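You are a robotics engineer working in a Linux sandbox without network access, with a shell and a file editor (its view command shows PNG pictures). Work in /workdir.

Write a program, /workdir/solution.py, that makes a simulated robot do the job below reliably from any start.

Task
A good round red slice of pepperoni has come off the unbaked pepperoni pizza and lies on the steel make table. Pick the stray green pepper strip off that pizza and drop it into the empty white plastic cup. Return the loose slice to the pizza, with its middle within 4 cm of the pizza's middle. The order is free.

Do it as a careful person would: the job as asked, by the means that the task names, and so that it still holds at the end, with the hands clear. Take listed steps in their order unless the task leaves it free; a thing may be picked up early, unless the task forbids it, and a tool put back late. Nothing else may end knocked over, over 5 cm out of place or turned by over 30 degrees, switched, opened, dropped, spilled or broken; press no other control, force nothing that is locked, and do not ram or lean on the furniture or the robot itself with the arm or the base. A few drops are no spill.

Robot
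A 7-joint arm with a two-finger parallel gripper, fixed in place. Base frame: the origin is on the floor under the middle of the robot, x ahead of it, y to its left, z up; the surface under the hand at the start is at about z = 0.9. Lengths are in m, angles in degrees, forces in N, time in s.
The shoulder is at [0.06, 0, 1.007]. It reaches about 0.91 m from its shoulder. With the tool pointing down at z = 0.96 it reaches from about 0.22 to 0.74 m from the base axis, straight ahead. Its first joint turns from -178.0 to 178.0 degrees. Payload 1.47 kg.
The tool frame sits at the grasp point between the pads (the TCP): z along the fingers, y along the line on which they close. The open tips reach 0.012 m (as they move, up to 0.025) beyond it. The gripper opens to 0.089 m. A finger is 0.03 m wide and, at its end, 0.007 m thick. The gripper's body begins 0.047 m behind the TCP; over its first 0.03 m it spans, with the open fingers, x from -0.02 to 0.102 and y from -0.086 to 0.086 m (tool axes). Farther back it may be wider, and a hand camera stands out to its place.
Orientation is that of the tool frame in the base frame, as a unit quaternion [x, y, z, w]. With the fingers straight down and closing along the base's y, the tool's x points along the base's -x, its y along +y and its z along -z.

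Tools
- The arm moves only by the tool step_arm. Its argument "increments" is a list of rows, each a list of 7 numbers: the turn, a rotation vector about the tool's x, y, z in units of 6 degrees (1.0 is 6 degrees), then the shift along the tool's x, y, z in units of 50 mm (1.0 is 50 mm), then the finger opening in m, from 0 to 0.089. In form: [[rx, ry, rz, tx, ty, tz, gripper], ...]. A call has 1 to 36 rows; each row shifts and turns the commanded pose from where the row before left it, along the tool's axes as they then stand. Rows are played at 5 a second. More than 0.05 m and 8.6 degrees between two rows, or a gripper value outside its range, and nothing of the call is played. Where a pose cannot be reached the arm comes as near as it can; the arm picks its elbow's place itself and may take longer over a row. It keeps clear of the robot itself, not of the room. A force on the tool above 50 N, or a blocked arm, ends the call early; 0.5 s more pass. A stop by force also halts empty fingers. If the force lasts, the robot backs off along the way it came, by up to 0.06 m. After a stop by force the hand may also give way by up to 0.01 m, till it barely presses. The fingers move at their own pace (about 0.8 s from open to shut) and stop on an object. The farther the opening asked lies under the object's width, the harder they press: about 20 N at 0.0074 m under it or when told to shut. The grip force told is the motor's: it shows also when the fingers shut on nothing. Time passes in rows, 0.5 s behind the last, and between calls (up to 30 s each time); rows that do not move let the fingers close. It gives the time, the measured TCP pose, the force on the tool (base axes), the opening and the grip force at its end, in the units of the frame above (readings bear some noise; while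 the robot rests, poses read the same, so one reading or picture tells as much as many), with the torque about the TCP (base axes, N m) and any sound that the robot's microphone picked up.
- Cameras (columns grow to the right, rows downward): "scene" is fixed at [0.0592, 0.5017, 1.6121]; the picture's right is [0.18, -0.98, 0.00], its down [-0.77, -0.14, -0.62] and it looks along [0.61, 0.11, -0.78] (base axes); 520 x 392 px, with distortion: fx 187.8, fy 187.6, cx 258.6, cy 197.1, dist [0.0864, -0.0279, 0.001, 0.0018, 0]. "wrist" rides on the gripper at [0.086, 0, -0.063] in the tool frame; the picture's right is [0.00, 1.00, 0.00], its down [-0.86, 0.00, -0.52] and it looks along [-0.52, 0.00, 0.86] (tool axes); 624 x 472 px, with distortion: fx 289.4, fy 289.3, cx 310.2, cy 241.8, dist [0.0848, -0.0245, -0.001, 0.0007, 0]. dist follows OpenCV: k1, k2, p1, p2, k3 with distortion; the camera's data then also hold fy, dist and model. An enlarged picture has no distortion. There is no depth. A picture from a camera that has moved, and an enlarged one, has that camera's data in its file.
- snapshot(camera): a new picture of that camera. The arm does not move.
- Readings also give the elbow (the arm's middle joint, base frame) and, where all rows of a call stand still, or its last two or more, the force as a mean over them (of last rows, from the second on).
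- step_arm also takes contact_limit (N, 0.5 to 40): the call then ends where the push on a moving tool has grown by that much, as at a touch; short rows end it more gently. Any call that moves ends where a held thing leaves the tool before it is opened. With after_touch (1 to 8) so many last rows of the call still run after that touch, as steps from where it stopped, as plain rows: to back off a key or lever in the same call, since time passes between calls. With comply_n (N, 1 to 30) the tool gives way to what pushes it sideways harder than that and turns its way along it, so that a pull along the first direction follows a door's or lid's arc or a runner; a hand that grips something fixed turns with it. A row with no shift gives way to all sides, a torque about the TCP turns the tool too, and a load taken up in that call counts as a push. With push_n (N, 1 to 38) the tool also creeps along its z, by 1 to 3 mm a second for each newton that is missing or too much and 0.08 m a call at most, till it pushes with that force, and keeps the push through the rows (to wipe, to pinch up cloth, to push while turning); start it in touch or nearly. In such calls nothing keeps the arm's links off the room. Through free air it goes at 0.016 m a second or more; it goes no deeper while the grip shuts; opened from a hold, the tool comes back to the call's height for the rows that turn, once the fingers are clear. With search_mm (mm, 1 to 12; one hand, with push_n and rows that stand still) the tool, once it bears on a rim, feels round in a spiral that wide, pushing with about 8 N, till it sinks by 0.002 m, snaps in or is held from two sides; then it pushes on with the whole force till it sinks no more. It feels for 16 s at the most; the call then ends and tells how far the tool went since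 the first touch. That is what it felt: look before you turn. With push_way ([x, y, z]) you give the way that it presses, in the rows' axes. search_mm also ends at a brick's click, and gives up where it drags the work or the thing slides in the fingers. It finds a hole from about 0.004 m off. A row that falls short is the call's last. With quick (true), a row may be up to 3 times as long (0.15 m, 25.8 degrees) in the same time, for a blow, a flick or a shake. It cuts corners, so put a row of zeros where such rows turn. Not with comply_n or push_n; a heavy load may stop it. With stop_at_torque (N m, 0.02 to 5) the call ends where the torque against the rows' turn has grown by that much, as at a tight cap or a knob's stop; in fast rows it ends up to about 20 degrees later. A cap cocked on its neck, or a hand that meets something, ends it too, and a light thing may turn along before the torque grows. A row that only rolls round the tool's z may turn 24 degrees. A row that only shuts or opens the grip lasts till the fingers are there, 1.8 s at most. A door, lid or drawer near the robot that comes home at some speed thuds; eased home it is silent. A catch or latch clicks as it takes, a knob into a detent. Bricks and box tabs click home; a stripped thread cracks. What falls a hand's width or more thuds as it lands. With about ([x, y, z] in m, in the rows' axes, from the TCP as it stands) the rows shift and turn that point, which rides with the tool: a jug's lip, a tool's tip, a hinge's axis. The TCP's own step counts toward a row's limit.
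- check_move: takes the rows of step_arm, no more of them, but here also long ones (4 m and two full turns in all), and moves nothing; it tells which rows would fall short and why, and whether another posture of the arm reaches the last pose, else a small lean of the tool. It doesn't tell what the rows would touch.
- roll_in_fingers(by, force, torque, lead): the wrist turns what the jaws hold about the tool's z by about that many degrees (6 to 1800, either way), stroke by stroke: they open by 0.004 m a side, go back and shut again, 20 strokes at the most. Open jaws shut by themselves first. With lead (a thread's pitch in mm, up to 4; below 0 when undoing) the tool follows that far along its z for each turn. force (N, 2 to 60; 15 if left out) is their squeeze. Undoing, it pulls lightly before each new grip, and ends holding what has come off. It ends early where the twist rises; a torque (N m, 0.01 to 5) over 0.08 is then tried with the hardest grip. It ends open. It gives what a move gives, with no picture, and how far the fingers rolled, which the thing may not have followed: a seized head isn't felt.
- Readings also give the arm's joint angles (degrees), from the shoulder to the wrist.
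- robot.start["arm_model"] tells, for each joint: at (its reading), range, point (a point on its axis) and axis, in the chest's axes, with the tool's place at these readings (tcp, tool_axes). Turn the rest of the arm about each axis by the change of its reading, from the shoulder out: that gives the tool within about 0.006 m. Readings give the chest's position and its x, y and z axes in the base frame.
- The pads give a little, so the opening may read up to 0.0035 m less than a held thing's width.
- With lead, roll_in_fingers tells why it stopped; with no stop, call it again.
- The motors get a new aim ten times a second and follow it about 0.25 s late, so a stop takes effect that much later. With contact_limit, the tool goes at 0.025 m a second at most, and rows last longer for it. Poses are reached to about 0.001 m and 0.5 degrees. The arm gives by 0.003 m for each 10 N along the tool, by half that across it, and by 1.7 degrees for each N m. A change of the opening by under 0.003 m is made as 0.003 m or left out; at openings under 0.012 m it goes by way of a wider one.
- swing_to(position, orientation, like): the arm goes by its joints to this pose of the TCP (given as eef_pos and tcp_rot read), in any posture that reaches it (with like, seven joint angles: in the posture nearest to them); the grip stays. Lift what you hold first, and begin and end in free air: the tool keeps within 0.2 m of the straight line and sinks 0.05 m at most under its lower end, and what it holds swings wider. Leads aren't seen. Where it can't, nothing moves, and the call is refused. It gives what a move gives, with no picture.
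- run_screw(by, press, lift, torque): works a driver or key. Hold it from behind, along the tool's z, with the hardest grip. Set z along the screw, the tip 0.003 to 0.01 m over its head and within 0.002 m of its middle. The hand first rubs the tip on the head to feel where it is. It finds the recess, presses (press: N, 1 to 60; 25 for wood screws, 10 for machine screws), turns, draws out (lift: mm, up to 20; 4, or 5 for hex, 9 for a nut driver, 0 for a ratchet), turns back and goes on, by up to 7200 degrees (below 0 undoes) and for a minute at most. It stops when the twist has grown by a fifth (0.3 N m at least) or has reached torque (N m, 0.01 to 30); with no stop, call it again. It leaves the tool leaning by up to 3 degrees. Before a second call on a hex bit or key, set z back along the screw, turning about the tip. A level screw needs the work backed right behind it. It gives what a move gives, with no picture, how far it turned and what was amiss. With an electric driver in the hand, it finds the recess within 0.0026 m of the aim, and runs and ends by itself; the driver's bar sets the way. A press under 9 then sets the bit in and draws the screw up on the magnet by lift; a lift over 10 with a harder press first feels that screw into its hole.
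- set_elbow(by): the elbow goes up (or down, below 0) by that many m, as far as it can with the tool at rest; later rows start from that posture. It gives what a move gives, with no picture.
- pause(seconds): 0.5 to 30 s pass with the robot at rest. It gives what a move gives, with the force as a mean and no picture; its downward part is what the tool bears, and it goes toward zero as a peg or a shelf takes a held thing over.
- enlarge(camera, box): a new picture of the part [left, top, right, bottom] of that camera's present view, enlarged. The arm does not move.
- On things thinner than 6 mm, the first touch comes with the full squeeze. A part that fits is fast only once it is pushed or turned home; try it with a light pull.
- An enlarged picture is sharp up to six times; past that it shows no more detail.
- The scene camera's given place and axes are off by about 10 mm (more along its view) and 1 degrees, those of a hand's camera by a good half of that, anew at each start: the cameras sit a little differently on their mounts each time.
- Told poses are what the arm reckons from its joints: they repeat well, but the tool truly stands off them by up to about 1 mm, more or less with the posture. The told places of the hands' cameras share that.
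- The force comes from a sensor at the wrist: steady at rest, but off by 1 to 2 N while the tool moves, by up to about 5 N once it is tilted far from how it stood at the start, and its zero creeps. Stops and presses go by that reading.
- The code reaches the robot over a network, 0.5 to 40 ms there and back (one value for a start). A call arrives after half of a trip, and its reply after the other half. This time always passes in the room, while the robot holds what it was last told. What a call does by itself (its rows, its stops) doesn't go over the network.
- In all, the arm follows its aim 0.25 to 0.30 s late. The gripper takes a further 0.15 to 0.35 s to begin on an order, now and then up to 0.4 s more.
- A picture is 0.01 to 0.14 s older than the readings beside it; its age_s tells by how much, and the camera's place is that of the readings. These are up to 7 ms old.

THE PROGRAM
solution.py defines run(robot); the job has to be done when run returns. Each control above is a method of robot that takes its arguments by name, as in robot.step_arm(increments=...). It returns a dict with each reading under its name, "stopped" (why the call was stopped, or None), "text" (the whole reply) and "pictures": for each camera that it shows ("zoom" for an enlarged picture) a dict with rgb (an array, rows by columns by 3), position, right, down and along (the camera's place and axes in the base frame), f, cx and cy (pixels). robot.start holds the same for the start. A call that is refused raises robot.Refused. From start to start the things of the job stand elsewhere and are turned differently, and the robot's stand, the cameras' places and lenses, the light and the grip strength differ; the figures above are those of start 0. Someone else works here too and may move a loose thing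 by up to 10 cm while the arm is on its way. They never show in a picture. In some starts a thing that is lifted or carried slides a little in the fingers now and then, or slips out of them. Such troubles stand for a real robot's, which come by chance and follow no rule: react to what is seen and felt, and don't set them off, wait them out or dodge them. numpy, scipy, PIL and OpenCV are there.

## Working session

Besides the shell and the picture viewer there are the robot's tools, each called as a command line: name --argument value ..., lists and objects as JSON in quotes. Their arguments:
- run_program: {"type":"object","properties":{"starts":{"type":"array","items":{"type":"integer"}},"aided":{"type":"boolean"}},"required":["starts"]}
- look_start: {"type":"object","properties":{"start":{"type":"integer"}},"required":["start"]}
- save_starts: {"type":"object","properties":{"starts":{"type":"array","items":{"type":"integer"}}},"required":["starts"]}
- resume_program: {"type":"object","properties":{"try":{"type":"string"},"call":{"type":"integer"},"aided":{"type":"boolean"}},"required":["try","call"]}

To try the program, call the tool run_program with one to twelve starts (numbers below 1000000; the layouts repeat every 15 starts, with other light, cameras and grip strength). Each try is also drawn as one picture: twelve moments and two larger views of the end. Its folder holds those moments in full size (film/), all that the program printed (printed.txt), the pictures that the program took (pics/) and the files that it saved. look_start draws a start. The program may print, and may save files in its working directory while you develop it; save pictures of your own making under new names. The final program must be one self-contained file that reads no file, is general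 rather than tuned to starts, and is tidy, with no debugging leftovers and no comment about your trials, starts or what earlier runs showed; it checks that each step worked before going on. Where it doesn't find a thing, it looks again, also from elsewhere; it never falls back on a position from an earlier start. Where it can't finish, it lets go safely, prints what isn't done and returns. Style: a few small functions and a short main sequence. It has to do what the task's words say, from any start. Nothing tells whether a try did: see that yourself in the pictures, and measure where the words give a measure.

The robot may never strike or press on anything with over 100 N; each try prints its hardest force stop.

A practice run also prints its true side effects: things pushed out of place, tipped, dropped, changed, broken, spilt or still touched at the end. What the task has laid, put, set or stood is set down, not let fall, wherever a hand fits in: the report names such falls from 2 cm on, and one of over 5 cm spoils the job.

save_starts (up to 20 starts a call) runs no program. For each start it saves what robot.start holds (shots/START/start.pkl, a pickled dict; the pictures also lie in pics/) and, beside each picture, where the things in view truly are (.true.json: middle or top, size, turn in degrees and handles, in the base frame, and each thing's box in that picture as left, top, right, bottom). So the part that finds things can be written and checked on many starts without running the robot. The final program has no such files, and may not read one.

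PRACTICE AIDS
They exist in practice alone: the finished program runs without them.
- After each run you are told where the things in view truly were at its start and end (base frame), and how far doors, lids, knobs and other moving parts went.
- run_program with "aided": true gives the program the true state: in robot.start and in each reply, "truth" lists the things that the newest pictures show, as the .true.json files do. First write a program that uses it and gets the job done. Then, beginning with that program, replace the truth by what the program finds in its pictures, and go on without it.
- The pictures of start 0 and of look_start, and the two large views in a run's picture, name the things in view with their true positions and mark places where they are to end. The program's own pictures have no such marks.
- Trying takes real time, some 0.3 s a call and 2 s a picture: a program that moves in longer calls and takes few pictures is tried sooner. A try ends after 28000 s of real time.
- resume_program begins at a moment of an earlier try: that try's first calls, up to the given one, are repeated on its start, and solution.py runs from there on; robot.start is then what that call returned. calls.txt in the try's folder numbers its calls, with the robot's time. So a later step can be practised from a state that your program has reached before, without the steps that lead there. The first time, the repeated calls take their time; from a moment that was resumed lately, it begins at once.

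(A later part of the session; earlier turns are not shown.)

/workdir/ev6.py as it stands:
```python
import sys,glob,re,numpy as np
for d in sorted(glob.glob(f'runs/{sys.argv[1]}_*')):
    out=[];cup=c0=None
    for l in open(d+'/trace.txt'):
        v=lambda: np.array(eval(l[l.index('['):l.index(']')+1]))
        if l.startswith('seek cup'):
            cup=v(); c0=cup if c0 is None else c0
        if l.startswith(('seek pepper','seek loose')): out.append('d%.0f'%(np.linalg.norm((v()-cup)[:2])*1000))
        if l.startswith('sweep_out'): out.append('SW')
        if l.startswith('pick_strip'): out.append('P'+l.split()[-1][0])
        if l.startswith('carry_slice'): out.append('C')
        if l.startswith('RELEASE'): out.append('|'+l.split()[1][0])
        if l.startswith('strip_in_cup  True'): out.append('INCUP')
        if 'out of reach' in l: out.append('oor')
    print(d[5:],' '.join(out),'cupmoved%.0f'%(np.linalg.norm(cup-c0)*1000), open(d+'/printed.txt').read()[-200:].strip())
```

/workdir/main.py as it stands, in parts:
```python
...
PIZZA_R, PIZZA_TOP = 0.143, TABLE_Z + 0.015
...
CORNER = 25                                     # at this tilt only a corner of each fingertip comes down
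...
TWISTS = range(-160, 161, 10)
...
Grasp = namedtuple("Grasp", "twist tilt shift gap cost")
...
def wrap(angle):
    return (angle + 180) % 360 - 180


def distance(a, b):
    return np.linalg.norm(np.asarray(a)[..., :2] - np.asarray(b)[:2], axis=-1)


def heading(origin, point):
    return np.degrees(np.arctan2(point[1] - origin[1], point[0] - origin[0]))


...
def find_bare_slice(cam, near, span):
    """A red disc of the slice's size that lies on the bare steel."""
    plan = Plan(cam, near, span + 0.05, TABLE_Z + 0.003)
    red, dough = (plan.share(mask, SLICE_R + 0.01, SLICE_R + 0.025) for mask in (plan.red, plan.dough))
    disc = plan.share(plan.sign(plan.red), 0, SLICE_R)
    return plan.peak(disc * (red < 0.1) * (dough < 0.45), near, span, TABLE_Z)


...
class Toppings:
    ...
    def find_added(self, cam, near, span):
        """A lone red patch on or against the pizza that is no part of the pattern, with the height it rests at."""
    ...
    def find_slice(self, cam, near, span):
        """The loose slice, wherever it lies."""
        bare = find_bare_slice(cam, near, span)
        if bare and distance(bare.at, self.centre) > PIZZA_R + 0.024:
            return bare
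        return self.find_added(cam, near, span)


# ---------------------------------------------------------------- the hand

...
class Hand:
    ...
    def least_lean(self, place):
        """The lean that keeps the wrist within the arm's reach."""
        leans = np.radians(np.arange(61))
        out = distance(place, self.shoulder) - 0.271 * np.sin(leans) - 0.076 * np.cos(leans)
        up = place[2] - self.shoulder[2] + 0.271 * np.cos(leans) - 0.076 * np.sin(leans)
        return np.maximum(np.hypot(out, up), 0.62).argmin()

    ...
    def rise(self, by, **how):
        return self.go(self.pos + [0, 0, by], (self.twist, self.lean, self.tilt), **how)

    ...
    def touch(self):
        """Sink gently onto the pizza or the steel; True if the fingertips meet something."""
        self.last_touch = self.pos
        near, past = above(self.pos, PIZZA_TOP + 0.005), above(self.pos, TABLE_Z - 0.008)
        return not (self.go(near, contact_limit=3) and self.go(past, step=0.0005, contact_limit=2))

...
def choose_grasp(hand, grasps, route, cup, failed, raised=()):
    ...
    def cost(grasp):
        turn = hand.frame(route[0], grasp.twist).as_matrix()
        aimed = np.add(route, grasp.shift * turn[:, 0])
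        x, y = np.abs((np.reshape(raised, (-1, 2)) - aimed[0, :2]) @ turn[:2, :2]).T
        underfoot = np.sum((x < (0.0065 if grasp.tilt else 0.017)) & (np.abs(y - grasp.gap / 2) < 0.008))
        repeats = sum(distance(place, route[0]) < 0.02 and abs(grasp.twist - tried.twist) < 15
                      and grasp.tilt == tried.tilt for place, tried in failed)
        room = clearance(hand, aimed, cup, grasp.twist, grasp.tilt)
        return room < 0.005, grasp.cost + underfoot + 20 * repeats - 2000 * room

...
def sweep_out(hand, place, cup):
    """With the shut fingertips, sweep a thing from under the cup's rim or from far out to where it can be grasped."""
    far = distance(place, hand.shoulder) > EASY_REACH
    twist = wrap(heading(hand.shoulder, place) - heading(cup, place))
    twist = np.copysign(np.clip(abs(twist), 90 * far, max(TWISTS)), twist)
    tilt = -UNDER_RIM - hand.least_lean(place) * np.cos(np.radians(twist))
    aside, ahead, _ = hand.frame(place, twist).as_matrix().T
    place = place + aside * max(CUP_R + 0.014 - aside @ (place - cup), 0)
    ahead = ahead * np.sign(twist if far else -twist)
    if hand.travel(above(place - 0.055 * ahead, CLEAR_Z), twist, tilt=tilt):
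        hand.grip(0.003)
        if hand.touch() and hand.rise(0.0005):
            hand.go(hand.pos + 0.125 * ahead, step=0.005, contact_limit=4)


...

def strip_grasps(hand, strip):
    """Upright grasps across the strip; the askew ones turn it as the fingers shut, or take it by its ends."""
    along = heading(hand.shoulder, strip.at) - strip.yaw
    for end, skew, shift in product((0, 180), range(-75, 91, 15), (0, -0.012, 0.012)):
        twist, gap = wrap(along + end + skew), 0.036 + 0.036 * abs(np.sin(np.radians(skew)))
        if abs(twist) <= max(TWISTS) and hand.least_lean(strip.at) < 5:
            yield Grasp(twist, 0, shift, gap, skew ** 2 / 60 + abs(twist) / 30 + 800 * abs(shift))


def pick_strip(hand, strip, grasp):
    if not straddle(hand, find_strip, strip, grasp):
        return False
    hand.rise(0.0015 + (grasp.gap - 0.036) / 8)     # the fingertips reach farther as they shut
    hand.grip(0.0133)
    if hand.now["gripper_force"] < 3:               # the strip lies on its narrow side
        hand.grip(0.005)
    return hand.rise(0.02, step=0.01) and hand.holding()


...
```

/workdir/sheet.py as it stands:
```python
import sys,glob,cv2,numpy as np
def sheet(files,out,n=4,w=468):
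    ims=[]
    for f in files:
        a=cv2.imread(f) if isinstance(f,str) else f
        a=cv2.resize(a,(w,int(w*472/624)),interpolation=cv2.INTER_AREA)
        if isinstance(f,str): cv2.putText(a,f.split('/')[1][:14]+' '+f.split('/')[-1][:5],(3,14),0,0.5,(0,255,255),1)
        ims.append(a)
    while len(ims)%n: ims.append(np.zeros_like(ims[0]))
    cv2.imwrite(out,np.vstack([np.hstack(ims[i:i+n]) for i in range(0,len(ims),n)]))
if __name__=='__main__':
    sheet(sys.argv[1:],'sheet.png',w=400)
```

```bash
cd /workdir && n=$(grep -n "strip_in_cup  True" runs/045_start306/trace.txt | cut -d: -f1); tail -n +$n runs/045_start306/trace.txt | cut -c1-130 | head -90
```

```text
strip_in_cup  True
  t369 n15 [0.2033, 0.4499, 1.1007] tw0 l31 g88.4/89.0 f0.1 Fz0.2 
find_pizza  [0.211, 0.477, 0.915] s0.76 y0
seek pizza [0.211, 0.477, 0.915] s0.76 y0
find_added  [0.188, 0.306, 0.9] s0.44 y0
  t372 n4 [0.1919, 0.3155, 1.1003] tw0 l31 g88.4/89.0 f0.1 Fz0.4 
find_added  None
find_slice  None
find_slice  [0.54, 0.168, 0.9] s1.00 y0
find_slice  [0.527, 0.183, 0.9] s1.00 y0
  t376 n10 [0.4978, 0.173, 1.1008] tw0 l31 g88.4/89.0 f0.1 Fz0.4 
find_slice  [0.528, 0.182, 0.9] s0.93 y0
seek loose slice [0.528, 0.182, 0.9] s0.93 y0
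choose_grasp  tw-120 ti0 sh0 g52
  t382 n21 [0.5269, 0.1818, 1.0308] tw-120 l0 g88.4/89.0 f0.0 Fz0.5 
  t384 n1 [0.5269, 0.1817, 1.0309] tw-120 l0 g51.5/52.0 f0.1 Fz0.5 
  t389 n4 [0.5267, 0.1822, 0.9202] tw-120 l0 g51.5/52.0 f0.2 Fz0.5 
find_slice  [0.53, 0.18, 0.9] s0.86 y0
  t389 n1 [0.529, 0.1806, 0.9209] tw-120 l0 g51.5/52.0 f0.1 Fz0.5 
  t390 n1 [0.5289, 0.1808, 0.9208] tw-120 l0 g51.5/52.0 f0.1 Fz0.6 
  t401 n57 [0.5286, 0.1808, 0.8981] tw-120 l0 g51.5/52.0 f0.1 Fz0.7 stopped in row 11: the force on the tool
straddle  True
find_cup  [0.716, 0.323, 0.99] s0.70 y0
find_cup  [0.717, 0.322, 0.99] s0.70 y0
cup_in_way  False
  t402 n1 [0.5292, 0.181, 0.8996] tw-120 l0 g40.8/40.0 f2.6 Fz3.1 
  t405 n6 [0.5282, 0.1807, 0.9271] tw-120 l0 g40.3/40.0 f1.3 Fz0.2 
  t410 n22 [0.2323, 0.4581, 0.9277] tw-120 l0 g39.5/40.0 f0.0 Fz0.4 stopped in row 21: the held thing left t
carry_slice  None
  t413 n1 [0.2323, 0.4581, 0.9277] tw-120 l0 g51.5/51.5 f0.1 Fz0.3 
  t414 n3 [0.2322, 0.4575, 1.0303] tw-120 l0 g51.5/51.5 f0.0 Fz0.0 
  t419 n21 [0.2027, 0.448, 1.0997] tw0 l31 g51.5/51.5 f0.1 Fz0.5 
  t420 n1 [0.2022, 0.4482, 1.0997] tw0 l31 g88.4/89.0 f0.1 Fz0.3 
find_pizza  [0.21, 0.476, 0.915] s0.76 y0
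seek pizza [0.21, 0.476, 0.915] s0.76 y0
find_added  [0.259, 0.429, 0.915] s0.91 y0
  t422 n2 [0.2473, 0.4018, 1.0994] tw0 l31 g88.4/89.0 f0.1 Fz0.5 
find_slice  [0.108, 0.325, 0.9] s0.55 y0
  t424 n5 [0.1103, 0.336, 1.0997] tw0 l31 g88.4/89.0 f0.0 Fz0.3 
find_added  [0.264, 0.43, 0.915] s0.91 y0
find_slice  [0.264, 0.43, 0.915] s0.91 y0
  t426 n5 [0.252, 0.4035, 1.1001] tw0 l31 g88.4/89.0 f0.0 Fz0.0 
find_slice  [0.112, 0.326, 0.9] s0.57 y0
  t427 n2 [0.223, 0.4299, 1.0996] tw0 l31 g88.4/89.0 f0.1 Fz0.4 
find_slice  [0.085, 0.337, 0.9] s0.64 y0
  t429 n5 [0.086, 0.3387, 1.0999] tw0 l31 g88.4/89.0 f0.2 Fz0.5 
find_added  [0.265, 0.43, 0.915] s0.91 y0
find_slice  [0.265, 0.43, 0.915] s0.91 y0
  t432 n6 [0.2535, 0.4036, 1.0998] tw0 l31 g88.4/89.0 f0.0 Fz0.4 
find_slice  [0.113, 0.326, 0.9] s0.56 y0
  t434 n10 [0.5012, 0.171, 1.0998] tw0 l31 g88.4/89.0 f0.0 Fz0.4 
find_added  None
find_slice  None
find_slice  [0.54, 0.168, 0.9] s1.00 y0
find_slice  [0.528, 0.182, 0.9] s0.99 y0
  t436 n1 [0.5127, 0.1582, 1.1] tw0 l31 g88.4/89.0 f0.1 Fz0.5 
find_added  None
find_slice  None
  t437 n1 [0.5011, 0.1712, 1.0992] tw0 l31 g88.4/89.0 f0.1 Fz0.4 
find_added  None
find_slice  None
  t440 n7 [0.4443, 0.3517, 1.23] tw0 l31 g88.4/89.0 f0.2 Fz0.1 
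find_slice  [0.58, 0.852, 0.9] s0.49 y0
find_added  [0.263, 0.429, 0.915] s0.87 y0
find_slice  [0.263, 0.429, 0.915] s0.87 y0
  t443 n7 [0.2513, 0.401, 1.0995] tw0 l31 g88.4/89.0 f0.1 Fz0.4 
find_slice  [0.111, 0.325, 0.9] s0.54 y0
  t445 n5 [0.1137, 0.3355, 1.0997] tw0 l31 g88.4/89.0 f0.0 Fz0.6 
find_added  [0.264, 0.43, 0.915] s0.92 y0
find_slice  [0.264, 0.43, 0.915] s0.92 y0
  t447 n5 [0.2527, 0.4027, 1.0996] tw0 l31 g88.4/89.0 f0.0 Fz-0.2 
find_slice  [0.112, 0.325, 0.9] s0.55 y0
  t449 n5 [0.2175, 0.4957, 1.2299] tw0 l31 g88.4/89.0 f0.0 Fz-0.1 
find_slice  [0.58, 0.852, 0.9] s0.49 y0
find_added  [0.26, 0.43, 0.915] s0.89 y0
find_slice  [0.26, 0.43, 0.915] s0.89 y0
  t451 n5 [0.2483, 0.4031, 1.0994] tw0 l31 g88.4/89.0 f0.0 Fz0.4 
find_slice  [0.109, 0.326, 0.9] s0.55 y0
  t453 n5 [0.1109, 0.336, 1.0996] tw0 l31 g88.4/89.0 f0.1 Fz0.3 
find_added  [0.264, 0.43, 0.915] s0.92 y0
find_slice  [0.264, 0.43, 0.915] s0.92 y0
  t456 n5 [0.2529, 0.4031, 1.0999] tw0 l31 g88.4/89.0 f0.0 Fz0.6 
find_slice  [0.113, 0.326, 0.9] s0.56 y0
  t459 n13 [0.5694, 0.1125, 1.229] tw0 l31 g88.4/89.0 f0.2 Fz0.0 
find_slice  [0.58, 0.852, 0.9] s0.49 y0
find_slice  [0.251, 0.213, 0.9] s0.42 y0
  t464 n21 [-0.0292, 0.5119, 1.2304] tw0 l31 g88.4/89.0 f0.2 Fz0.7 
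find_slice  [0.58, 0.852, 0.9] s0.49 y0
find_added  [0.255, 0.43, 0.915] s0.88 y0
find_slice  [0.255, 0.43, 0.915] s0.88 y0
```

```bash
cd /workdir && n=$(grep -n "pick_strip  False" runs/045_start306/trace.txt | head -1 | cut -d: -f1); sed -n $((n-17)),$((n+8))p runs/045_start306/trace.txt | cut -c1-130; echo; n=$(grep -n "sweep_out" runs/045_start307/trace.txt | head -1 | cut -d: -f1); sed -n $((n-10)),$((n))p runs/045_start307/trace.txt | cut -c1-130; grep -B3 sweep_out runs/045_start307/trace.txt | cut -c1-120 | tail -14; grep "42[0-9]\.[0-9] s snap" runs/045_start306/calls.txt; ls runs/045_start307/pics/*wrist.png | sed -n 7,14p | xargs -n1 basename | tr '\n' ' '
```

```text
strip_in_cup  False
  t126 n3 [0.6037, 0.2048, 1.1009] tw0 l31 g88.9/89.0 f0.1 Fz-0.2 
find_strip  [0.65, 0.24, 0.9] s1.00 y139
seek pepper strip [0.65, 0.24, 0.9] s1.00 y139
choose_grasp  tw138 ti0 sh12 g71
  t131 n21 [0.6457, 0.2294, 1.0314] tw138 l2 g88.9/89.0 f0.0 Fz0.4 
  t132 n1 [0.6458, 0.2294, 1.0303] tw138 l2 g70.7/70.8 f0.0 Fz0.3 
  t137 n4 [0.6457, 0.2292, 0.9207] tw138 l0 g70.7/70.8 f0.0 Fz0.4 
find_strip  [0.656, 0.244, 0.9] s1.00 y140
  t138 n1 [0.651, 0.2329, 0.9213] tw138 l0 g70.7/70.8 f0.0 Fz0.3 
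  t139 n1 [0.6511, 0.2334, 0.9209] tw138 l0 g70.7/70.8 f0.1 Fz0.3 
  t151 n57 [0.651, 0.2332, 0.8943] tw138 l0 g70.7/70.8 f0.0 Fz0.5 stopped in row 20: the force on the tool
straddle  True
  t152 n1 [0.6514, 0.2334, 0.8991] tw138 l0 g70.7/70.8 f0.1 Fz0.3 
  t153 n1 [0.6515, 0.2335, 0.9009] tw138 l0 g13.3/13.3 f0.0 Fz2.0 
  t155 n1 [0.6513, 0.2334, 0.9006] tw138 l0 g5.7/5.0 f0.0 Fz1.1 
  t156 n3 [0.6514, 0.2333, 0.9206] tw138 l0 g5.7/5.0 f0.1 Fz0.4 
pick_strip  False
  t159 n4 [0.6512, 0.234, 1.029] tw138 l3 g5.7/5.0 f0.0 Fz0.3 
  t164 n21 [0.6688, 0.2811, 1.0995] tw0 l31 g5.7/5.0 f0.1 Fz0.5 
  t168 n1 [0.6687, 0.2813, 1.0998] tw0 l31 g88.9/89.0 f0.1 Fz0.3 
find_cup  [0.688, 0.325, 0.99] s0.88 y0
seek cup [0.688, 0.325, 0.99] s0.88 y0
strip_in_cup  False
  t169 n3 [0.6199, 0.2235, 1.1004] tw0 l31 g88.9/89.0 f0.0 Fz0.6 
find_strip  [0.648, 0.268, 0.9] s1.00 y108

  t88 n1 [0.4579, 0.2299, 1.0999] tw0 l31 g88.8/89.0 f0.1 Fz0.5 
find_strip  [0.497, 0.199, 0.9] s1.00 y21
seek pepper strip [0.497, 0.199, 0.9] s1.00 y21
choose_grasp  None
  t92 n14 [0.4407, 0.1966, 1.0295] tw-80 l0 g88.8/89.0 f0.1 Fz0.5 
  t94 n1 [0.4406, 0.1967, 1.0296] tw-80 l0 g3.3/3.0 f0.1 Fz0.5 
  t99 n4 [0.4412, 0.1962, 0.9195] tw-80 l0 g3.3/3.0 f0.0 Fz0.4 
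  t107 n57 [0.4411, 0.1964, 0.9023] tw-80 l0 g3.3/3.0 f0.1 Fz0.7 stopped in row 36: the force on the tool
  t107 n1 [0.4411, 0.1963, 0.9023] tw-80 l0 g3.3/3.0 f0.1 Fz0.2 
  t109 n25 [0.4564, 0.2006, 0.9025] tw-80 l0 g3.3/3.0 f0.2 Fz0.2 stopped in row 5: the force on the tool 
sweep_out  None
  t138 n57 [0.4454, 0.2004, 0.9021] tw-76 l0 g3.6/3.0 f0.0 Fz0.9 stopped in row 3: the force on the tool 
  t138 n1 [0.4455, 0.2003, 0.9022] tw-76 l0 g3.6/3.0 f0.1 Fz1.0 
  t140 n26 [0.4609, 0.203, 0.9023] tw-76 l0 g3.6/3.0 f0.1 Fz0.3 stopped in row 5: the force on the tool 
sweep_out  None
--
  t167 n57 [0.4484, 0.2043, 0.9022] tw-73 l0 g2.3/3.0 f0.1 Fz0.9 stopped in row 36: the force on the tool
  t168 n1 [0.4483, 0.2042, 0.9022] tw-73 l0 g2.3/3.0 f0.1 Fz0.5 
  t170 n25 [0.4864, 0.2092, 0.9022] tw-73 l0 g2.3/3.0 f0.0 Fz1.1 stopped in row 10: the force on the tool
sweep_out  None
--
  t197 n57 [0.4782, 0.2234, 0.9024] tw-50 l0 g3.6/3.0 f0.0 Fz1.2 stopped in row 36: the force on the tool
  t198 n1 [0.4783, 0.2234, 0.9024] tw-50 l0 g3.6/3.0 f0.0 Fz0.8 
  t202 n26 [0.5472, 0.2018, 0.9035] tw-50 l0 g3.6/3.0 f0.1 Fz0.8 stopped in row 17: the force on the tool
sweep_out  None
196 420.5 s snapshot
197 421.3 s snapshot
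199 422.3 s snapshot
201 424.0 s snapshot
203 426.3 s snapshot
205 427.3 s snapshot
207 429.1 s snapshot
049_wrist.png 051_wrist.png 053_wrist.png 068_wrist.png 070_wrist.png 086_wrist.png 088_wrist.png 102_wrist.png 
```

```bash
cd /workdir && python3 - <<'EOF'
s = open('main.py').read()
a = s.index('def strip_grasps('); b = s.index('def pick_strip(')
s = s[:a] + '''def strip_grasps(hand, strip):
    """Level grasps across the strip; the askew ones turn it as the fingers shut, or take it by its ends."""
    along, lean = heading(hand.shoulder, strip.at) - strip.yaw, hand.least_lean(strip.at)
    for end, skew, shift in product((0, 180), range(-75, 91, 15), (0, -0.012, 0.012)):
        twist = wrap(along + end + skew)
        turned, askew = np.exp(1j * np.radians([twist, skew]))
        heel = 0.01 * min(lean / CORNER, 1) * turned.real       # a leaning fingertip stands on its heel
        if abs(twist) <= max(TWISTS) and lean * abs(turned.imag) < 5:
            cost = skew ** 2 / 60 + abs(twist) / 30 + 800 * abs(shift)
            yield Grasp(twist, 0, heel + shift * askew.real, 0.036 * (1 + abs(askew.imag)), cost)


''' + s[b:]
s = s.replace("if hand.touch() and hand.rise(0.0005):", "if hand.touch() and hand.rise(0.0015):")
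s = s.replace('''    """With the shut fingertips, sweep a thing from under the cup's rim or from far out to where it can be grasped."""''',
 '''    """Lean the shut fingertips in under the cup's rim and sweep what lies there along the steel into the open."""''')
old = s[s.index('        bare = find_bare_slice(cam, near, span)\n'):s.index('# ---------------------------------------------------------------- the hand')]
s = s.replace(old, '''        bare, added = find_bare_slice(cam, near, span), self.find_added(cam, near, span)
        if bare and distance(bare.at, self.centre) > PIZZA_R + 0.024 and not (added and added.score > bare.score):
            return bare
        return added


''')
s = s.replace("return room < 0.005, grasp.cost", "return room < 0.008, grasp.cost")
open('main.py','w').write(s)
EOF
cat main.py shim.py force_foot.py > solution.py; awk 'length>120' main.py; python3 sheet.py runs/045_start306/pics/199_wrist.png runs/045_start306/pics/201_wrist.png runs/045_start306/pics/205_wrist.png runs/045_start306/pics/207_wrist.png
```

```text
[ WARN:0@0.010] global loadsave.cpp:275 findDecoder imread_('runs/045_start306/pics/199_wrist.png'): can't open/read file: check file path/integrity
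Traceback (most recent call last):
  File "/workdir/sheet.py", line 12, in <module>
    sheet(sys.argv[1:],'sheet.png',w=400)
    ~~~~~^^^^^^^^^^^^^^^^^^^^^^^^^^^^^^^^
  File "/workdir/sheet.py", line 6, in sheet
    a=cv2.resize(a,(w,int(w*472/624)),interpolation=cv2.INTER_AREA)
cv2.error: OpenCV(4.12.0) /io/opencv/modules/imgproc/src/resize.cpp:4208: error: (-215:Assertion failed) !ssize.empty() in function 'resize'
```

View /workdir/sheet.png

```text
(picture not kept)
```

```bash
cd /workdir && python3 sheet.py $(ls runs/045_start306/pics/2[0-1]*wrist.png | head -4)
```

```text
(no output)
```

View /workdir/sheet.png

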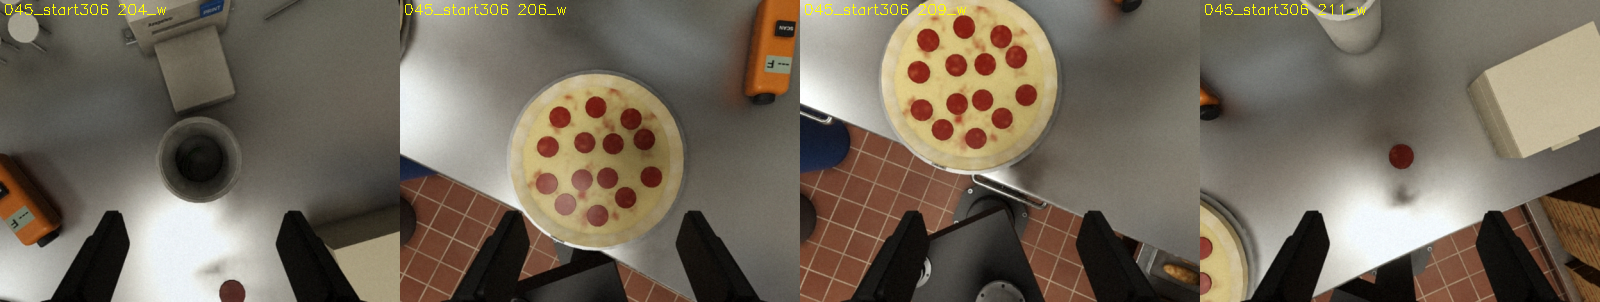

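run_program --starts '[306,307,310,309,325]'

```text
start 306: the program ran to its end; ended at 516 s after 299 calls; force stops 0; side effects: none; picture: runs/046_start306/film.png
truly, at the start (base frame, m): green pepper strip middle [0.204, 0.402, 0.916], turned -51.0 degrees; cheese cup middle [0.696, 0.294, 0.945], turned 83.0 degrees; pepperoni slice middle [0.53, 0.182, 0.901], turned 17.0 degrees; unbaked pepperoni pizza middle [0.208, 0.477, 0.909], turned 20.0 degrees; pizza screen middle [0.208, 0.477, 0.902], turned -45.0 degrees
truly, at the end (base frame, m): green pepper strip middle [0.692, 0.368, 0.904], turned -81.0 degrees; cheese cup middle [0.636, 0.326, 0.945], turned 84.0 degrees; pepperoni slice middle [0.209, 0.477, 0.916], turned 63.0 degrees; unbaked pepperoni pizza middle [0.207, 0.476, 0.909], turned 19.0 degrees; pizza screen middle [0.208, 0.477, 0.902], turned -45.0 degrees; make table right drawer middle [0.326, 0.397, 0.764], slid to 0.0 (shut 0.0, open 0.343); infrared thermometer middle [0.517, 0.555, 0.916], turned 155.0 degrees; infrared thermometer button middle [0.526, 0.574, 0.935], slid to -0.0 (shut 0.0, open 0.002)
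truly, parts that move: make table right drawer slides from 0 (shut) to 343 (open) mm: 0 at the start, 0 to 0 on the way, 0 at the end; infrared thermometer button slides from 0 (shut) to 2 (open) mm: -0 at the start, -0 to -0 on the way, -0 at the end; takeaway wing box lid turns from 0 (shut) to 150 (open) degrees: -0 at the start, -0 to -0 on the way, -0 at the end; ticket print button slides from 0 (shut) to 2 (open) mm: -0 at the start, -0 to -0 on the way, -0 at the end; ticket printer lid turns from 0 (shut) to 88 (open) degrees: -0 at the start, -0 to -0 on the way, -0 at the end; make table left drawer slides from 0 (shut) to 343 (open) mm: 0 at the start, 0 to 0 on the way, 0 at the end
Not done: the pepper strip is not in the cup (it could not be taken up and kept in the fingers).

start 307: the program ran to its end; ended at 518 s after 241 calls; force stops 0; side effects: none; picture: runs/046_start307/film.png
truly, at the start (base frame, m): green pepper strip middle [0.321, 0.421, 0.916], turned -51.0 degrees; cheese cup middle [0.51, 0.147, 0.945], turned -138.0 degrees; pepperoni slice middle [0.582, 0.271, 0.901], turned 12.0 degrees; unbaked pepperoni pizza middle [0.324, 0.496, 0.909], turned 20.0 degrees
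truly, at the end (base frame, m): cheese cup middle [0.515, 0.14, 0.945], turned -139.0 degrees; pepperoni slice middle [0.325, 0.496, 0.916], turned 47.0 degrees; unbaked pepperoni pizza middle [0.324, 0.496, 0.909], turned 20.0 degrees; pizza screen middle [0.324, 0.496, 0.902], turned -45.0 degrees; infrared thermometer middle [0.634, 0.574, 0.916], turned 155.0 degrees
truly, parts that move: make table right drawer slides from 0 (shut) to 343 (open) mm: 0 at the start, 0 to 0 on the way, 0 at the end; takeaway wing box lid turns from 0 (shut) to 150 (open) degrees: -0 at the start, -0 to -0 on the way, -0 at the end; infrared thermometer button slides from 0 (shut) to 2 (open) mm: -0 at the start, -0 to -0 on the way, -0 at the end

start 310: the program ran to its end; ended at 445 s after 271 calls; force stops 0; side effects: none; picture: runs/046_start310/film.png
truly, at the start (base frame, m): green pepper strip middle [0.323, 0.419, 0.916], turned -51.0 degrees; cheese cup middle [0.746, 0.304, 0.945], turned 8.0 degrees; pepperoni slice middle [0.571, 0.183, 0.901], turned 106.0 degrees; unbaked pepperoni pizza middle [0.326, 0.494, 0.909], turned 20.0 degrees
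truly, at the end (base frame, m): green pepper strip middle [0.769, 0.386, 0.904], turned -168.0 degrees; cheese cup middle [0.741, 0.289, 0.945], turned 12.0 degrees; pepperoni slice middle [0.327, 0.496, 0.916], turned 149.0 degrees; unbaked pepperoni pizza middle [0.325, 0.493, 0.909], turned 19.0 degrees; pizza screen middle [0.326, 0.494, 0.902], turned -45.0 degrees; infrared thermometer middle [0.636, 0.572, 0.916], turned 155.0 degrees
truly, parts that move: make table right drawer slides from 0 (shut) to 343 (open) mm: 0 at the start, 0 to 0 on the way, 0 at the end; takeaway wing box lid turns from 0 (shut) to 150 (open) degrees: -0 at the start, -0 to -0 on the way, -0 at the end; ticket print button slides from 0 (shut) to 2 (open) mm: -0 at the start, -0 to -0 on the way, -0 at the end; infrared thermometer button slides from 0 (shut) to 2 (open) mm: -0 at the start, -0 to -0 on the way, -0 at the end
Not done: the pepper strip is not in the cup (it could not be taken up and kept in the fingers).

start 309: the program ran to its end; ended at 611 s after 255 calls; force stops 0; side effects: wing box was pushed out of place; picture: runs/046_start309/film.png
truly, at the start (base frame, m): green pepper strip middle [0.288, 0.384, 0.916], turned -51.0 degrees; cheese cup middle [0.644, 0.213, 0.945], turned -98.0 degrees; pepperoni slice middle [0.478, 0.06, 0.901], turned 65.0 degrees; unbaked pepperoni pizza middle [0.291, 0.458, 0.909], turned 20.0 degrees
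truly, at the end (base frame, m): cheese cup middle [0.661, 0.23, 0.945], turned -104.0 degrees; pepperoni slice middle [0.293, 0.459, 0.916], turned 121.0 degrees; unbaked pepperoni pizza middle [0.291, 0.458, 0.909], turned 20.0 degrees; pizza screen middle [0.291, 0.458, 0.902], turned -45.0 degrees; infrared thermometer middle [0.6, 0.536, 0.916], turned 155.0 degrees; infrared thermometer button middle [0.609, 0.555, 0.935], slid to -0.0 (shut 0.0, open 0.002)
truly, parts that move: make table right drawer slides from 0 (shut) to 343 (open) mm: 0 at the start, 0 to 0 on the way, 0 at the end; infrared thermometer button slides from 0 (shut) to 2 (open) mm: -0 at the start, -0 to -0 on the way, -0 at the end; takeaway wing box lid turns from 0 (shut) to 150 (open) degrees: -0 at the start, -0 to -0 on the way, -0 at the end; ticket print button slides from 0 (shut) to 2 (open) mm: -0 at the start, -0 to -0 on the way, -0 at the end; ticket printer lid turns from 0 (shut) to 88 (open) degrees: -0 at the start, -0 to -0 on the way, -0 at the end; probe thermometer button slides from 0 (shut) to 2 (open) mm: -0 at the start, -0 to -0 on the way, -0 at the end

start 325: the program ran to its end; ended at 482 s after 269 calls; force stops 0; side effects: none; picture: runs/046_start325/film.png
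truly, at the start (base frame, m): green pepper strip middle [0.323, 0.419, 0.916], turned -51.0 degrees; cheese cup middle [0.746, 0.303, 0.945], turned 8.0 degrees; pepperoni slice middle [0.571, 0.182, 0.901], turned 106.0 degrees; unbaked pepperoni pizza middle [0.327, 0.494, 0.909], turned 20.0 degrees
truly, at the end (base frame, m): cheese cup middle [0.746, 0.303, 0.945], turned 8.0 degrees; pepperoni slice middle [0.325, 0.494, 0.916], turned 149.0 degrees; unbaked pepperoni pizza middle [0.326, 0.493, 0.909], turned 20.0 degrees; pizza screen middle [0.327, 0.494, 0.902], turned -45.0 degrees; make table right drawer middle [0.326, 0.467, 0.764], slid to 0.0 (shut 0.0, open 0.343); infrared thermometer middle [0.636, 0.571, 0.916], turned 155.0 degrees; infrared thermometer button middle [0.645, 0.59, 0.935], slid to -0.0 (shut 0.0, open 0.002)
truly, parts that move: make table right drawer slides from 0 (shut) to 343 (open) mm: 0 at the start, 0 to 0 on the way, 0 at the end; infrared thermometer button slides from 0 (shut) to 2 (open) mm: -0 at the start, -0 to -0 on the way, -0 at the end; takeaway wing box lid turns from 0 (shut) to 150 (open) degrees: -0 at the start, -0 to -0 on the way, -0 at the end; ticket printer lid turns from 0 (shut) to 88 (open) degrees: -0 at the start, -0 to -0 on the way, -0 at the end; ticket print button slides from 0 (shut) to 2 (open) mm: -0 at the start, -0 to -0 on the way, -0 at the end
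Not done: the pepper strip is not in the cup (it could not be taken up and kept in the fingers).
```

```bash
cd /workdir && python3 ev6.py 046 | cut -c1-420; for s in 306 310 309 325; do echo == $s; grep "RELEASE\|sweep_out\|seek cup\|seek pepper\|choose_grasp  tw" runs/046_start$s/trace.txt | sed 's/seek cup /c/; s/seek pepper strip /s/; s/, 0.99.*/]/; s/, 0.9\] s1.00/]/; s/sweep_out  None/SW/; s/RELEASE/R/; s/choose_grasp  //; s/ ti0//; s/, /,/g' | head -48 | tr '\n' ' '; echo; done
```

```text
046_start306 d505 PT |f d98 PF d92 PT |p d68 PF d72 PF d73 PF d72 PF d72 PF d70 PF d73 PF d68 PF d72 PF d72 PF d72 PF d72 PF d69 PF d72 PF d72 PF d69 PF d68 PF d73 PF d73 PF d75 PF d72 PF d175 C cupmoved71 Not done: the pepper strip is not in the cup (it could not be taken up and kept in the fingers).
046_start307 d332 PT |p d54 SW d103 PT |p d82 PF d82 PT |r d81 PT |p d50 SW d56 SW d98 PT INCUP d144 C cupmoved8 
046_start309 d397 PT |f d127 PT |p d56 SW d59 SW d62 SW d65 SW d84 PT |r d92 PT |p d55 SW d66 SW d87 PT INCUP d253 C cupmoved25 
046_start310 d437 PT |f d86 SW d89 PF d89 SW d93 PF d91 PF d91 PF d93 PF d93 PF d96 PF d96 PF d98 PF d95 PF d94 PF d94 PF d98 PF d98 PF d96 PF d98 PF d101 PF d98 PF d99 PF d98 PF d98 PF d203 C cupmoved14 Not done: the pepper strip is not in the cup (it could not be taken up and kept in the fingers).
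046_start325 d440 PT |f d123 PF d124 PF d126 PF d127 PF d127 PF d128 PF d124 PF d125 PF d125 PF d127 PF d124 PF d128 PF d128 PF d125 PF d124 PF d126 PF d124 PF d126 PF d125 PF d125 PF d124 PF d124 PF d127 PF d214 C cupmoved1 Not done: the pepper strip is not in the cup (it could not be taken up and kept in the fingers).
== 306
c[0.697,0.294] s[0.203,0.4,0.915] s1.00 y129 tw-59 sh0 g36 R far c[0.638,0.327] s[0.674,0.418] y63 tw-14 sh5 g45 c[0.641,0.332] s[0.676,0.417] y59 tw-9 sh6 g45 R pushed c[0.637,0.327] s[0.691,0.368] y98 tw-8 sh11 g67 c[0.634,0.324] s[0.691,0.368] y98 tw-23 sh13 g61 c[0.634,0.323] s[0.691,0.368] y99 tw-24 sh13 g61 c[0.634,0.322] s[0.69,0.368] y99 tw-24 sh13 g61 c[0.634,0.322] s[0.69,0.368] y99 tw-24 sh13 g61 c[0.635,0.324] s[0.69,0.367] y98 tw-8 sh11 g67 c[0.634,0.322] s[0.691,0.367] y98 tw-23 sh13 g61 c[0.637,0.326] s[0.69,0.368] y100 tw-10 sh11 g67 c[0.635,0.322] s[0.691,0.367] y98 tw-23 sh13 g61 c[0.635,0.322] s[0.69,0.369] y100 tw5 sh8 g71 c[0.635,0.322] s[0.691,0.368] y98 tw-8 sh11 g67 c[0.634,0.322] s[0.69,0.367] y98 tw-8 sh10 g67 c[0.636,0.325] 
== 310
c[0.746,0.306] s[0.324,0.42,0.915] s1.00 y129 tw-71 sh0 g36 R far c[0.75,0.303] s[0.769,0.387] y11 SW c[0.75,0.298] s[0.771,0.385] y11 tw3 sh22 g45 c[0.75,0.299] s[0.77,0.386] y11 SW c[0.75,0.295] s[0.769,0.386] y12 tw2 sh22 g45 c[0.75,0.297] s[0.77,0.386] y11 tw3 sh22 g45 c[0.75,0.297] s[0.771,0.386] y11 tw3 sh22 g45 c[0.75,0.296] s[0.769,0.387] y11 tw3 sh22 g45 c[0.749,0.296] s[0.77,0.387] y12 tw2 sh22 g45 c[0.747,0.294] s[0.771,0.387] y12 tw2 sh22 g45 c[0.747,0.293] s[0.77,0.386] y11 tw3 sh22 g45 c[0.745,0.291] s[0.77,0.386] y12 tw2 sh22 g45 c[0.748,0.295] s[0.771,0.387] y11 tw3 sh22 g45 c[0.747,0.295] s[0.769,0.386] y12 tw2 sh22 g45 c[0.748,0.294] s[0.771,0.385] y12 tw2 sh22 g45 c[0.745,0.291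] s[0.771,0.386] y12 
== 309
c[0.646,0.214] s[0.287,0.383,0.915] s1.00 y129 tw-70 sh0 g36 R far c[0.647,0.213] s[0.624,0.338] y41 tw-25 sh0 g45 R pushed c[0.648,0.218] s[0.625,0.167] y148 SW c[0.645,0.222] s[0.625,0.167] y148 SW c[0.645,0.226] s[0.626,0.167] y148 SW c[0.644,0.23] s[0.617,0.171] y147 SW c[0.646,0.237] s[0.583,0.182] y146 tw158 sh0 g71 R radial c[0.646,0.236] s[0.557,0.26] y172 tw-145 sh0 g36 R pushed c[0.648,0.236] s[0.593,0.243] y83 SW c[0.656,0.233] s[0.591,0.22] y80 SW c[0.663,0.232] s[0.593,0.18] y72 tw142 sh12 g45 c[0.663,0.232] tw-110 sh0 g52 
== 325
c[0.747,0.304] s[0.322,0.419,0.915] s1.00 y129 tw-71 sh0 g36 R far c[0.748,0.306] s[0.746,0.429] y45 tw2 sh22 g45 c[0.748,0.306] s[0.747,0.43] y45 tw2 sh22 g45 c[0.748,0.305] s[0.747,0.431] y46 tw1 sh22 g45 c[0.748,0.304] s[0.747,0.431] y46 tw1 sh22 g45 c[0.746,0.303] s[0.747,0.43] y45 tw2 sh22 g45 c[0.747,0.303] s[0.747,0.431] y45 tw2 sh22 g45 c[0.748,0.306] s[0.747,0.43] y45 tw2 sh22 g45 c[0.748,0.305] s[0.747,0.43] y46 tw1 sh22 g45 c[0.748,0.305] s[0.747,0.43] y45 tw2 sh22 g45 c[0.746,0.303] s[0.747,0.43] y45 tw2 sh22 g45 c[0.748,0.306] s[0.747,0.43] y45 tw2 sh22 g45 c[0.746,0.302] s[0.747,0.43] y46 tw1 sh22 g45 c[0.746,0.303] s[0.747,0.431] y45 tw2 sh22 g45 c[0.748,0.306] s[0.747,0.431] y46 tw1 sh22 g45 c[0.748,0.306] s[0.747,0.43] y45 
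```

```bash
cd /workdir && show(){ n=$(grep -n "$3" runs/046_start$1/trace.txt | sed -n $2p | cut -d: -f1); sed -n $((n-$4)),$((n))p runs/046_start$1/trace.txt | cut -c1-125; echo; }; show 306 3 "pick_strip  False" 14; show 325 2 "pick_strip  False" 14; show 310 2 "pick_strip  False" 12; grep -B4 sweep_out runs/046_start309/trace.txt | grep -v " n1 \|--\| n4 " | cut -c1-120
```

```text
  t152 n3 [0.699, 0.3751, 1.0303] tw-8 l22 g66.8/67.2 f0.0 Fz0.4 
  t154 n4 [0.611, 0.3132, 1.1005] tw0 l31 g66.8/67.2 f0.2 Fz0.6 
  t155 n1 [0.611, 0.3133, 1.1004] tw0 l31 g88.9/89.0 f0.1 Fz0.2 
find_cup  [0.634, 0.324, 0.99] s0.82 y0
seek cup [0.634, 0.324, 0.99] s0.82 y0
strip_in_cup  False
  t156 n3 [0.6883, 0.3701, 1.0996] tw0 l31 g88.9/89.0 f0.0 Fz0.2 
find_strip  [0.691, 0.368, 0.9] s1.00 y98
seek pepper strip [0.691, 0.368, 0.9] s1.00 y98
choose_grasp  tw-23 ti0 sh13 g61
  t158 n4 [0.6985, 0.3786, 1.03] tw-23 l23 g88.9/89.0 f0.1 Fz0.5 
  t159 n1 [0.6984, 0.3786, 1.0297] tw-23 l23 g61.6/61.5 f0.0 Fz0.1 
  t164 n4 [0.6985, 0.379, 0.9296] tw-23 l15 g61.6/61.5 f0.2 Fz0.9 stopped in row 4: the force on the tool 
straddle  False
pick_strip  False

  t72 n4 [0.7638, 0.4403, 1.0296] tw2 l42 g45.6/45.3 f0.0 Fz-0.2 
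  t74 n5 [0.7211, 0.2945, 1.0996] tw0 l31 g45.6/45.3 f0.1 Fz0.2 
  t76 n1 [0.7204, 0.2936, 1.1] tw0 l31 g88.8/89.0 f0.1 Fz-0.2 
find_cup  [0.748, 0.306, 0.99] s0.86 y0
seek cup [0.748, 0.306, 0.99] s0.86 y0
strip_in_cup  False
  t78 n4 [0.6916, 0.3957, 1.1003] tw0 l31 g88.8/89.0 f0.1 Fz0.6 
find_strip  [0.747, 0.43, 0.9] s1.00 y45
seek pepper strip [0.747, 0.43, 0.9] s1.00 y45
choose_grasp  tw2 ti0 sh22 g45
  t80 n4 [0.7659, 0.4412, 1.0292] tw2 l42 g88.8/89.0 f0.2 Fz-0.1 
  t82 n1 [0.7663, 0.4414, 1.0301] tw2 l42 g44.8/45.3 f0.1 Fz0.0 
  t87 n4 [0.7659, 0.4407, 0.9256] tw2 l36 g44.8/45.3 f0.1 Fz0.5 stopped in row 4: the force on the tool 
straddle  False
pick_strip  False

  t116 n1 [0.7217, 0.287, 1.1009] tw0 l31 g88.9/89.0 f0.1 Fz0.5 
find_cup  [0.75, 0.295, 0.99] s0.82 y0
seek cup [0.75, 0.295, 0.99] s0.82 y0
strip_in_cup  False
  t117 n3 [0.7117, 0.3601, 1.1008] tw0 l31 g88.9/89.0 f0.0 Fz0.4 
find_strip  [0.769, 0.386, 0.9] s1.00 y12
seek pepper strip [0.769, 0.386, 0.9] s1.00 y12
choose_grasp  tw2 ti0 sh22 g45
  t119 n4 [0.7878, 0.3963, 1.0297] tw2 l42 g88.9/89.0 f0.0 Fz0.4 
  t120 n1 [0.788, 0.3961, 1.0304] tw2 l42 g44.7/45.3 f0.1 Fz0.5 
  t124 n4 [0.788, 0.3962, 0.9505] tw2 l35 g44.7/45.3 f0.0 Fz0.9 stopped in row 4: the force on the tool 
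straddle  False
pick_strip  False

  t160 n57 [0.6709, 0.1379, 0.9178] tw131 l0 g3.2/3.0 f0.1 Fz-0.3 stopped in row 10: the force on the tool
  t167 n26 [0.5576, 0.1906, 0.9189] tw131 l0 g3.2/3.0 f0.0 Fz0.0 
sweep_out  None
  t194 n57 [0.675, 0.1434, 0.9109] tw126 l0 g2.7/3.0 f0.0 Fz0.4 stopped in row 23: the force on the tool
  t200 n25 [0.5574, 0.1858, 0.9128] tw126 l0 g2.7/3.0 f0.0 Fz0.0 
sweep_out  None
  t228 n57 [0.6772, 0.1469, 0.9096] tw125 l0 g2.7/3.0 f0.1 Fz0.8 stopped in row 25: the force on the tool
  t235 n26 [0.5589, 0.1874, 0.9109] tw125 l0 g2.7/3.0 f0.1 Fz0.1 
sweep_out  None
  t264 n57 [0.6667, 0.1487, 0.9075] tw132 l0 g2.4/3.0 f0.0 Fz0.4 stopped in row 27: the force on the tool
  t269 n26 [0.606, 0.1762, 0.9106] tw132 l0 g2.4/3.0 f0.3 Fz3.2 stopped in row 16: the force on the tool
sweep_out  None
  t459 n57 [0.5922, 0.2995, 0.9031] tw-148 l0 g2.7/3.0 f0.2 Fz0.7 stopped in row 36: the force on the tool
  t463 n26 [0.5848, 0.2498, 0.9061] tw-148 l0 g2.7/3.0 f0.1 Fz3.0 stopped in row 12: the force on the tool
sweep_out  None
  t494 n57 [0.5898, 0.2747, 0.903] tw-160 l0 g3.6/3.0 f0.1 Fz0.6 stopped in row 33: the force on the tool
  t498 n26 [0.5924, 0.2127, 0.9048] tw-160 l0 g3.6/3.0 f0.1 Fz0.5 stopped in row 15: the force on the tool
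sweep_out  None
```

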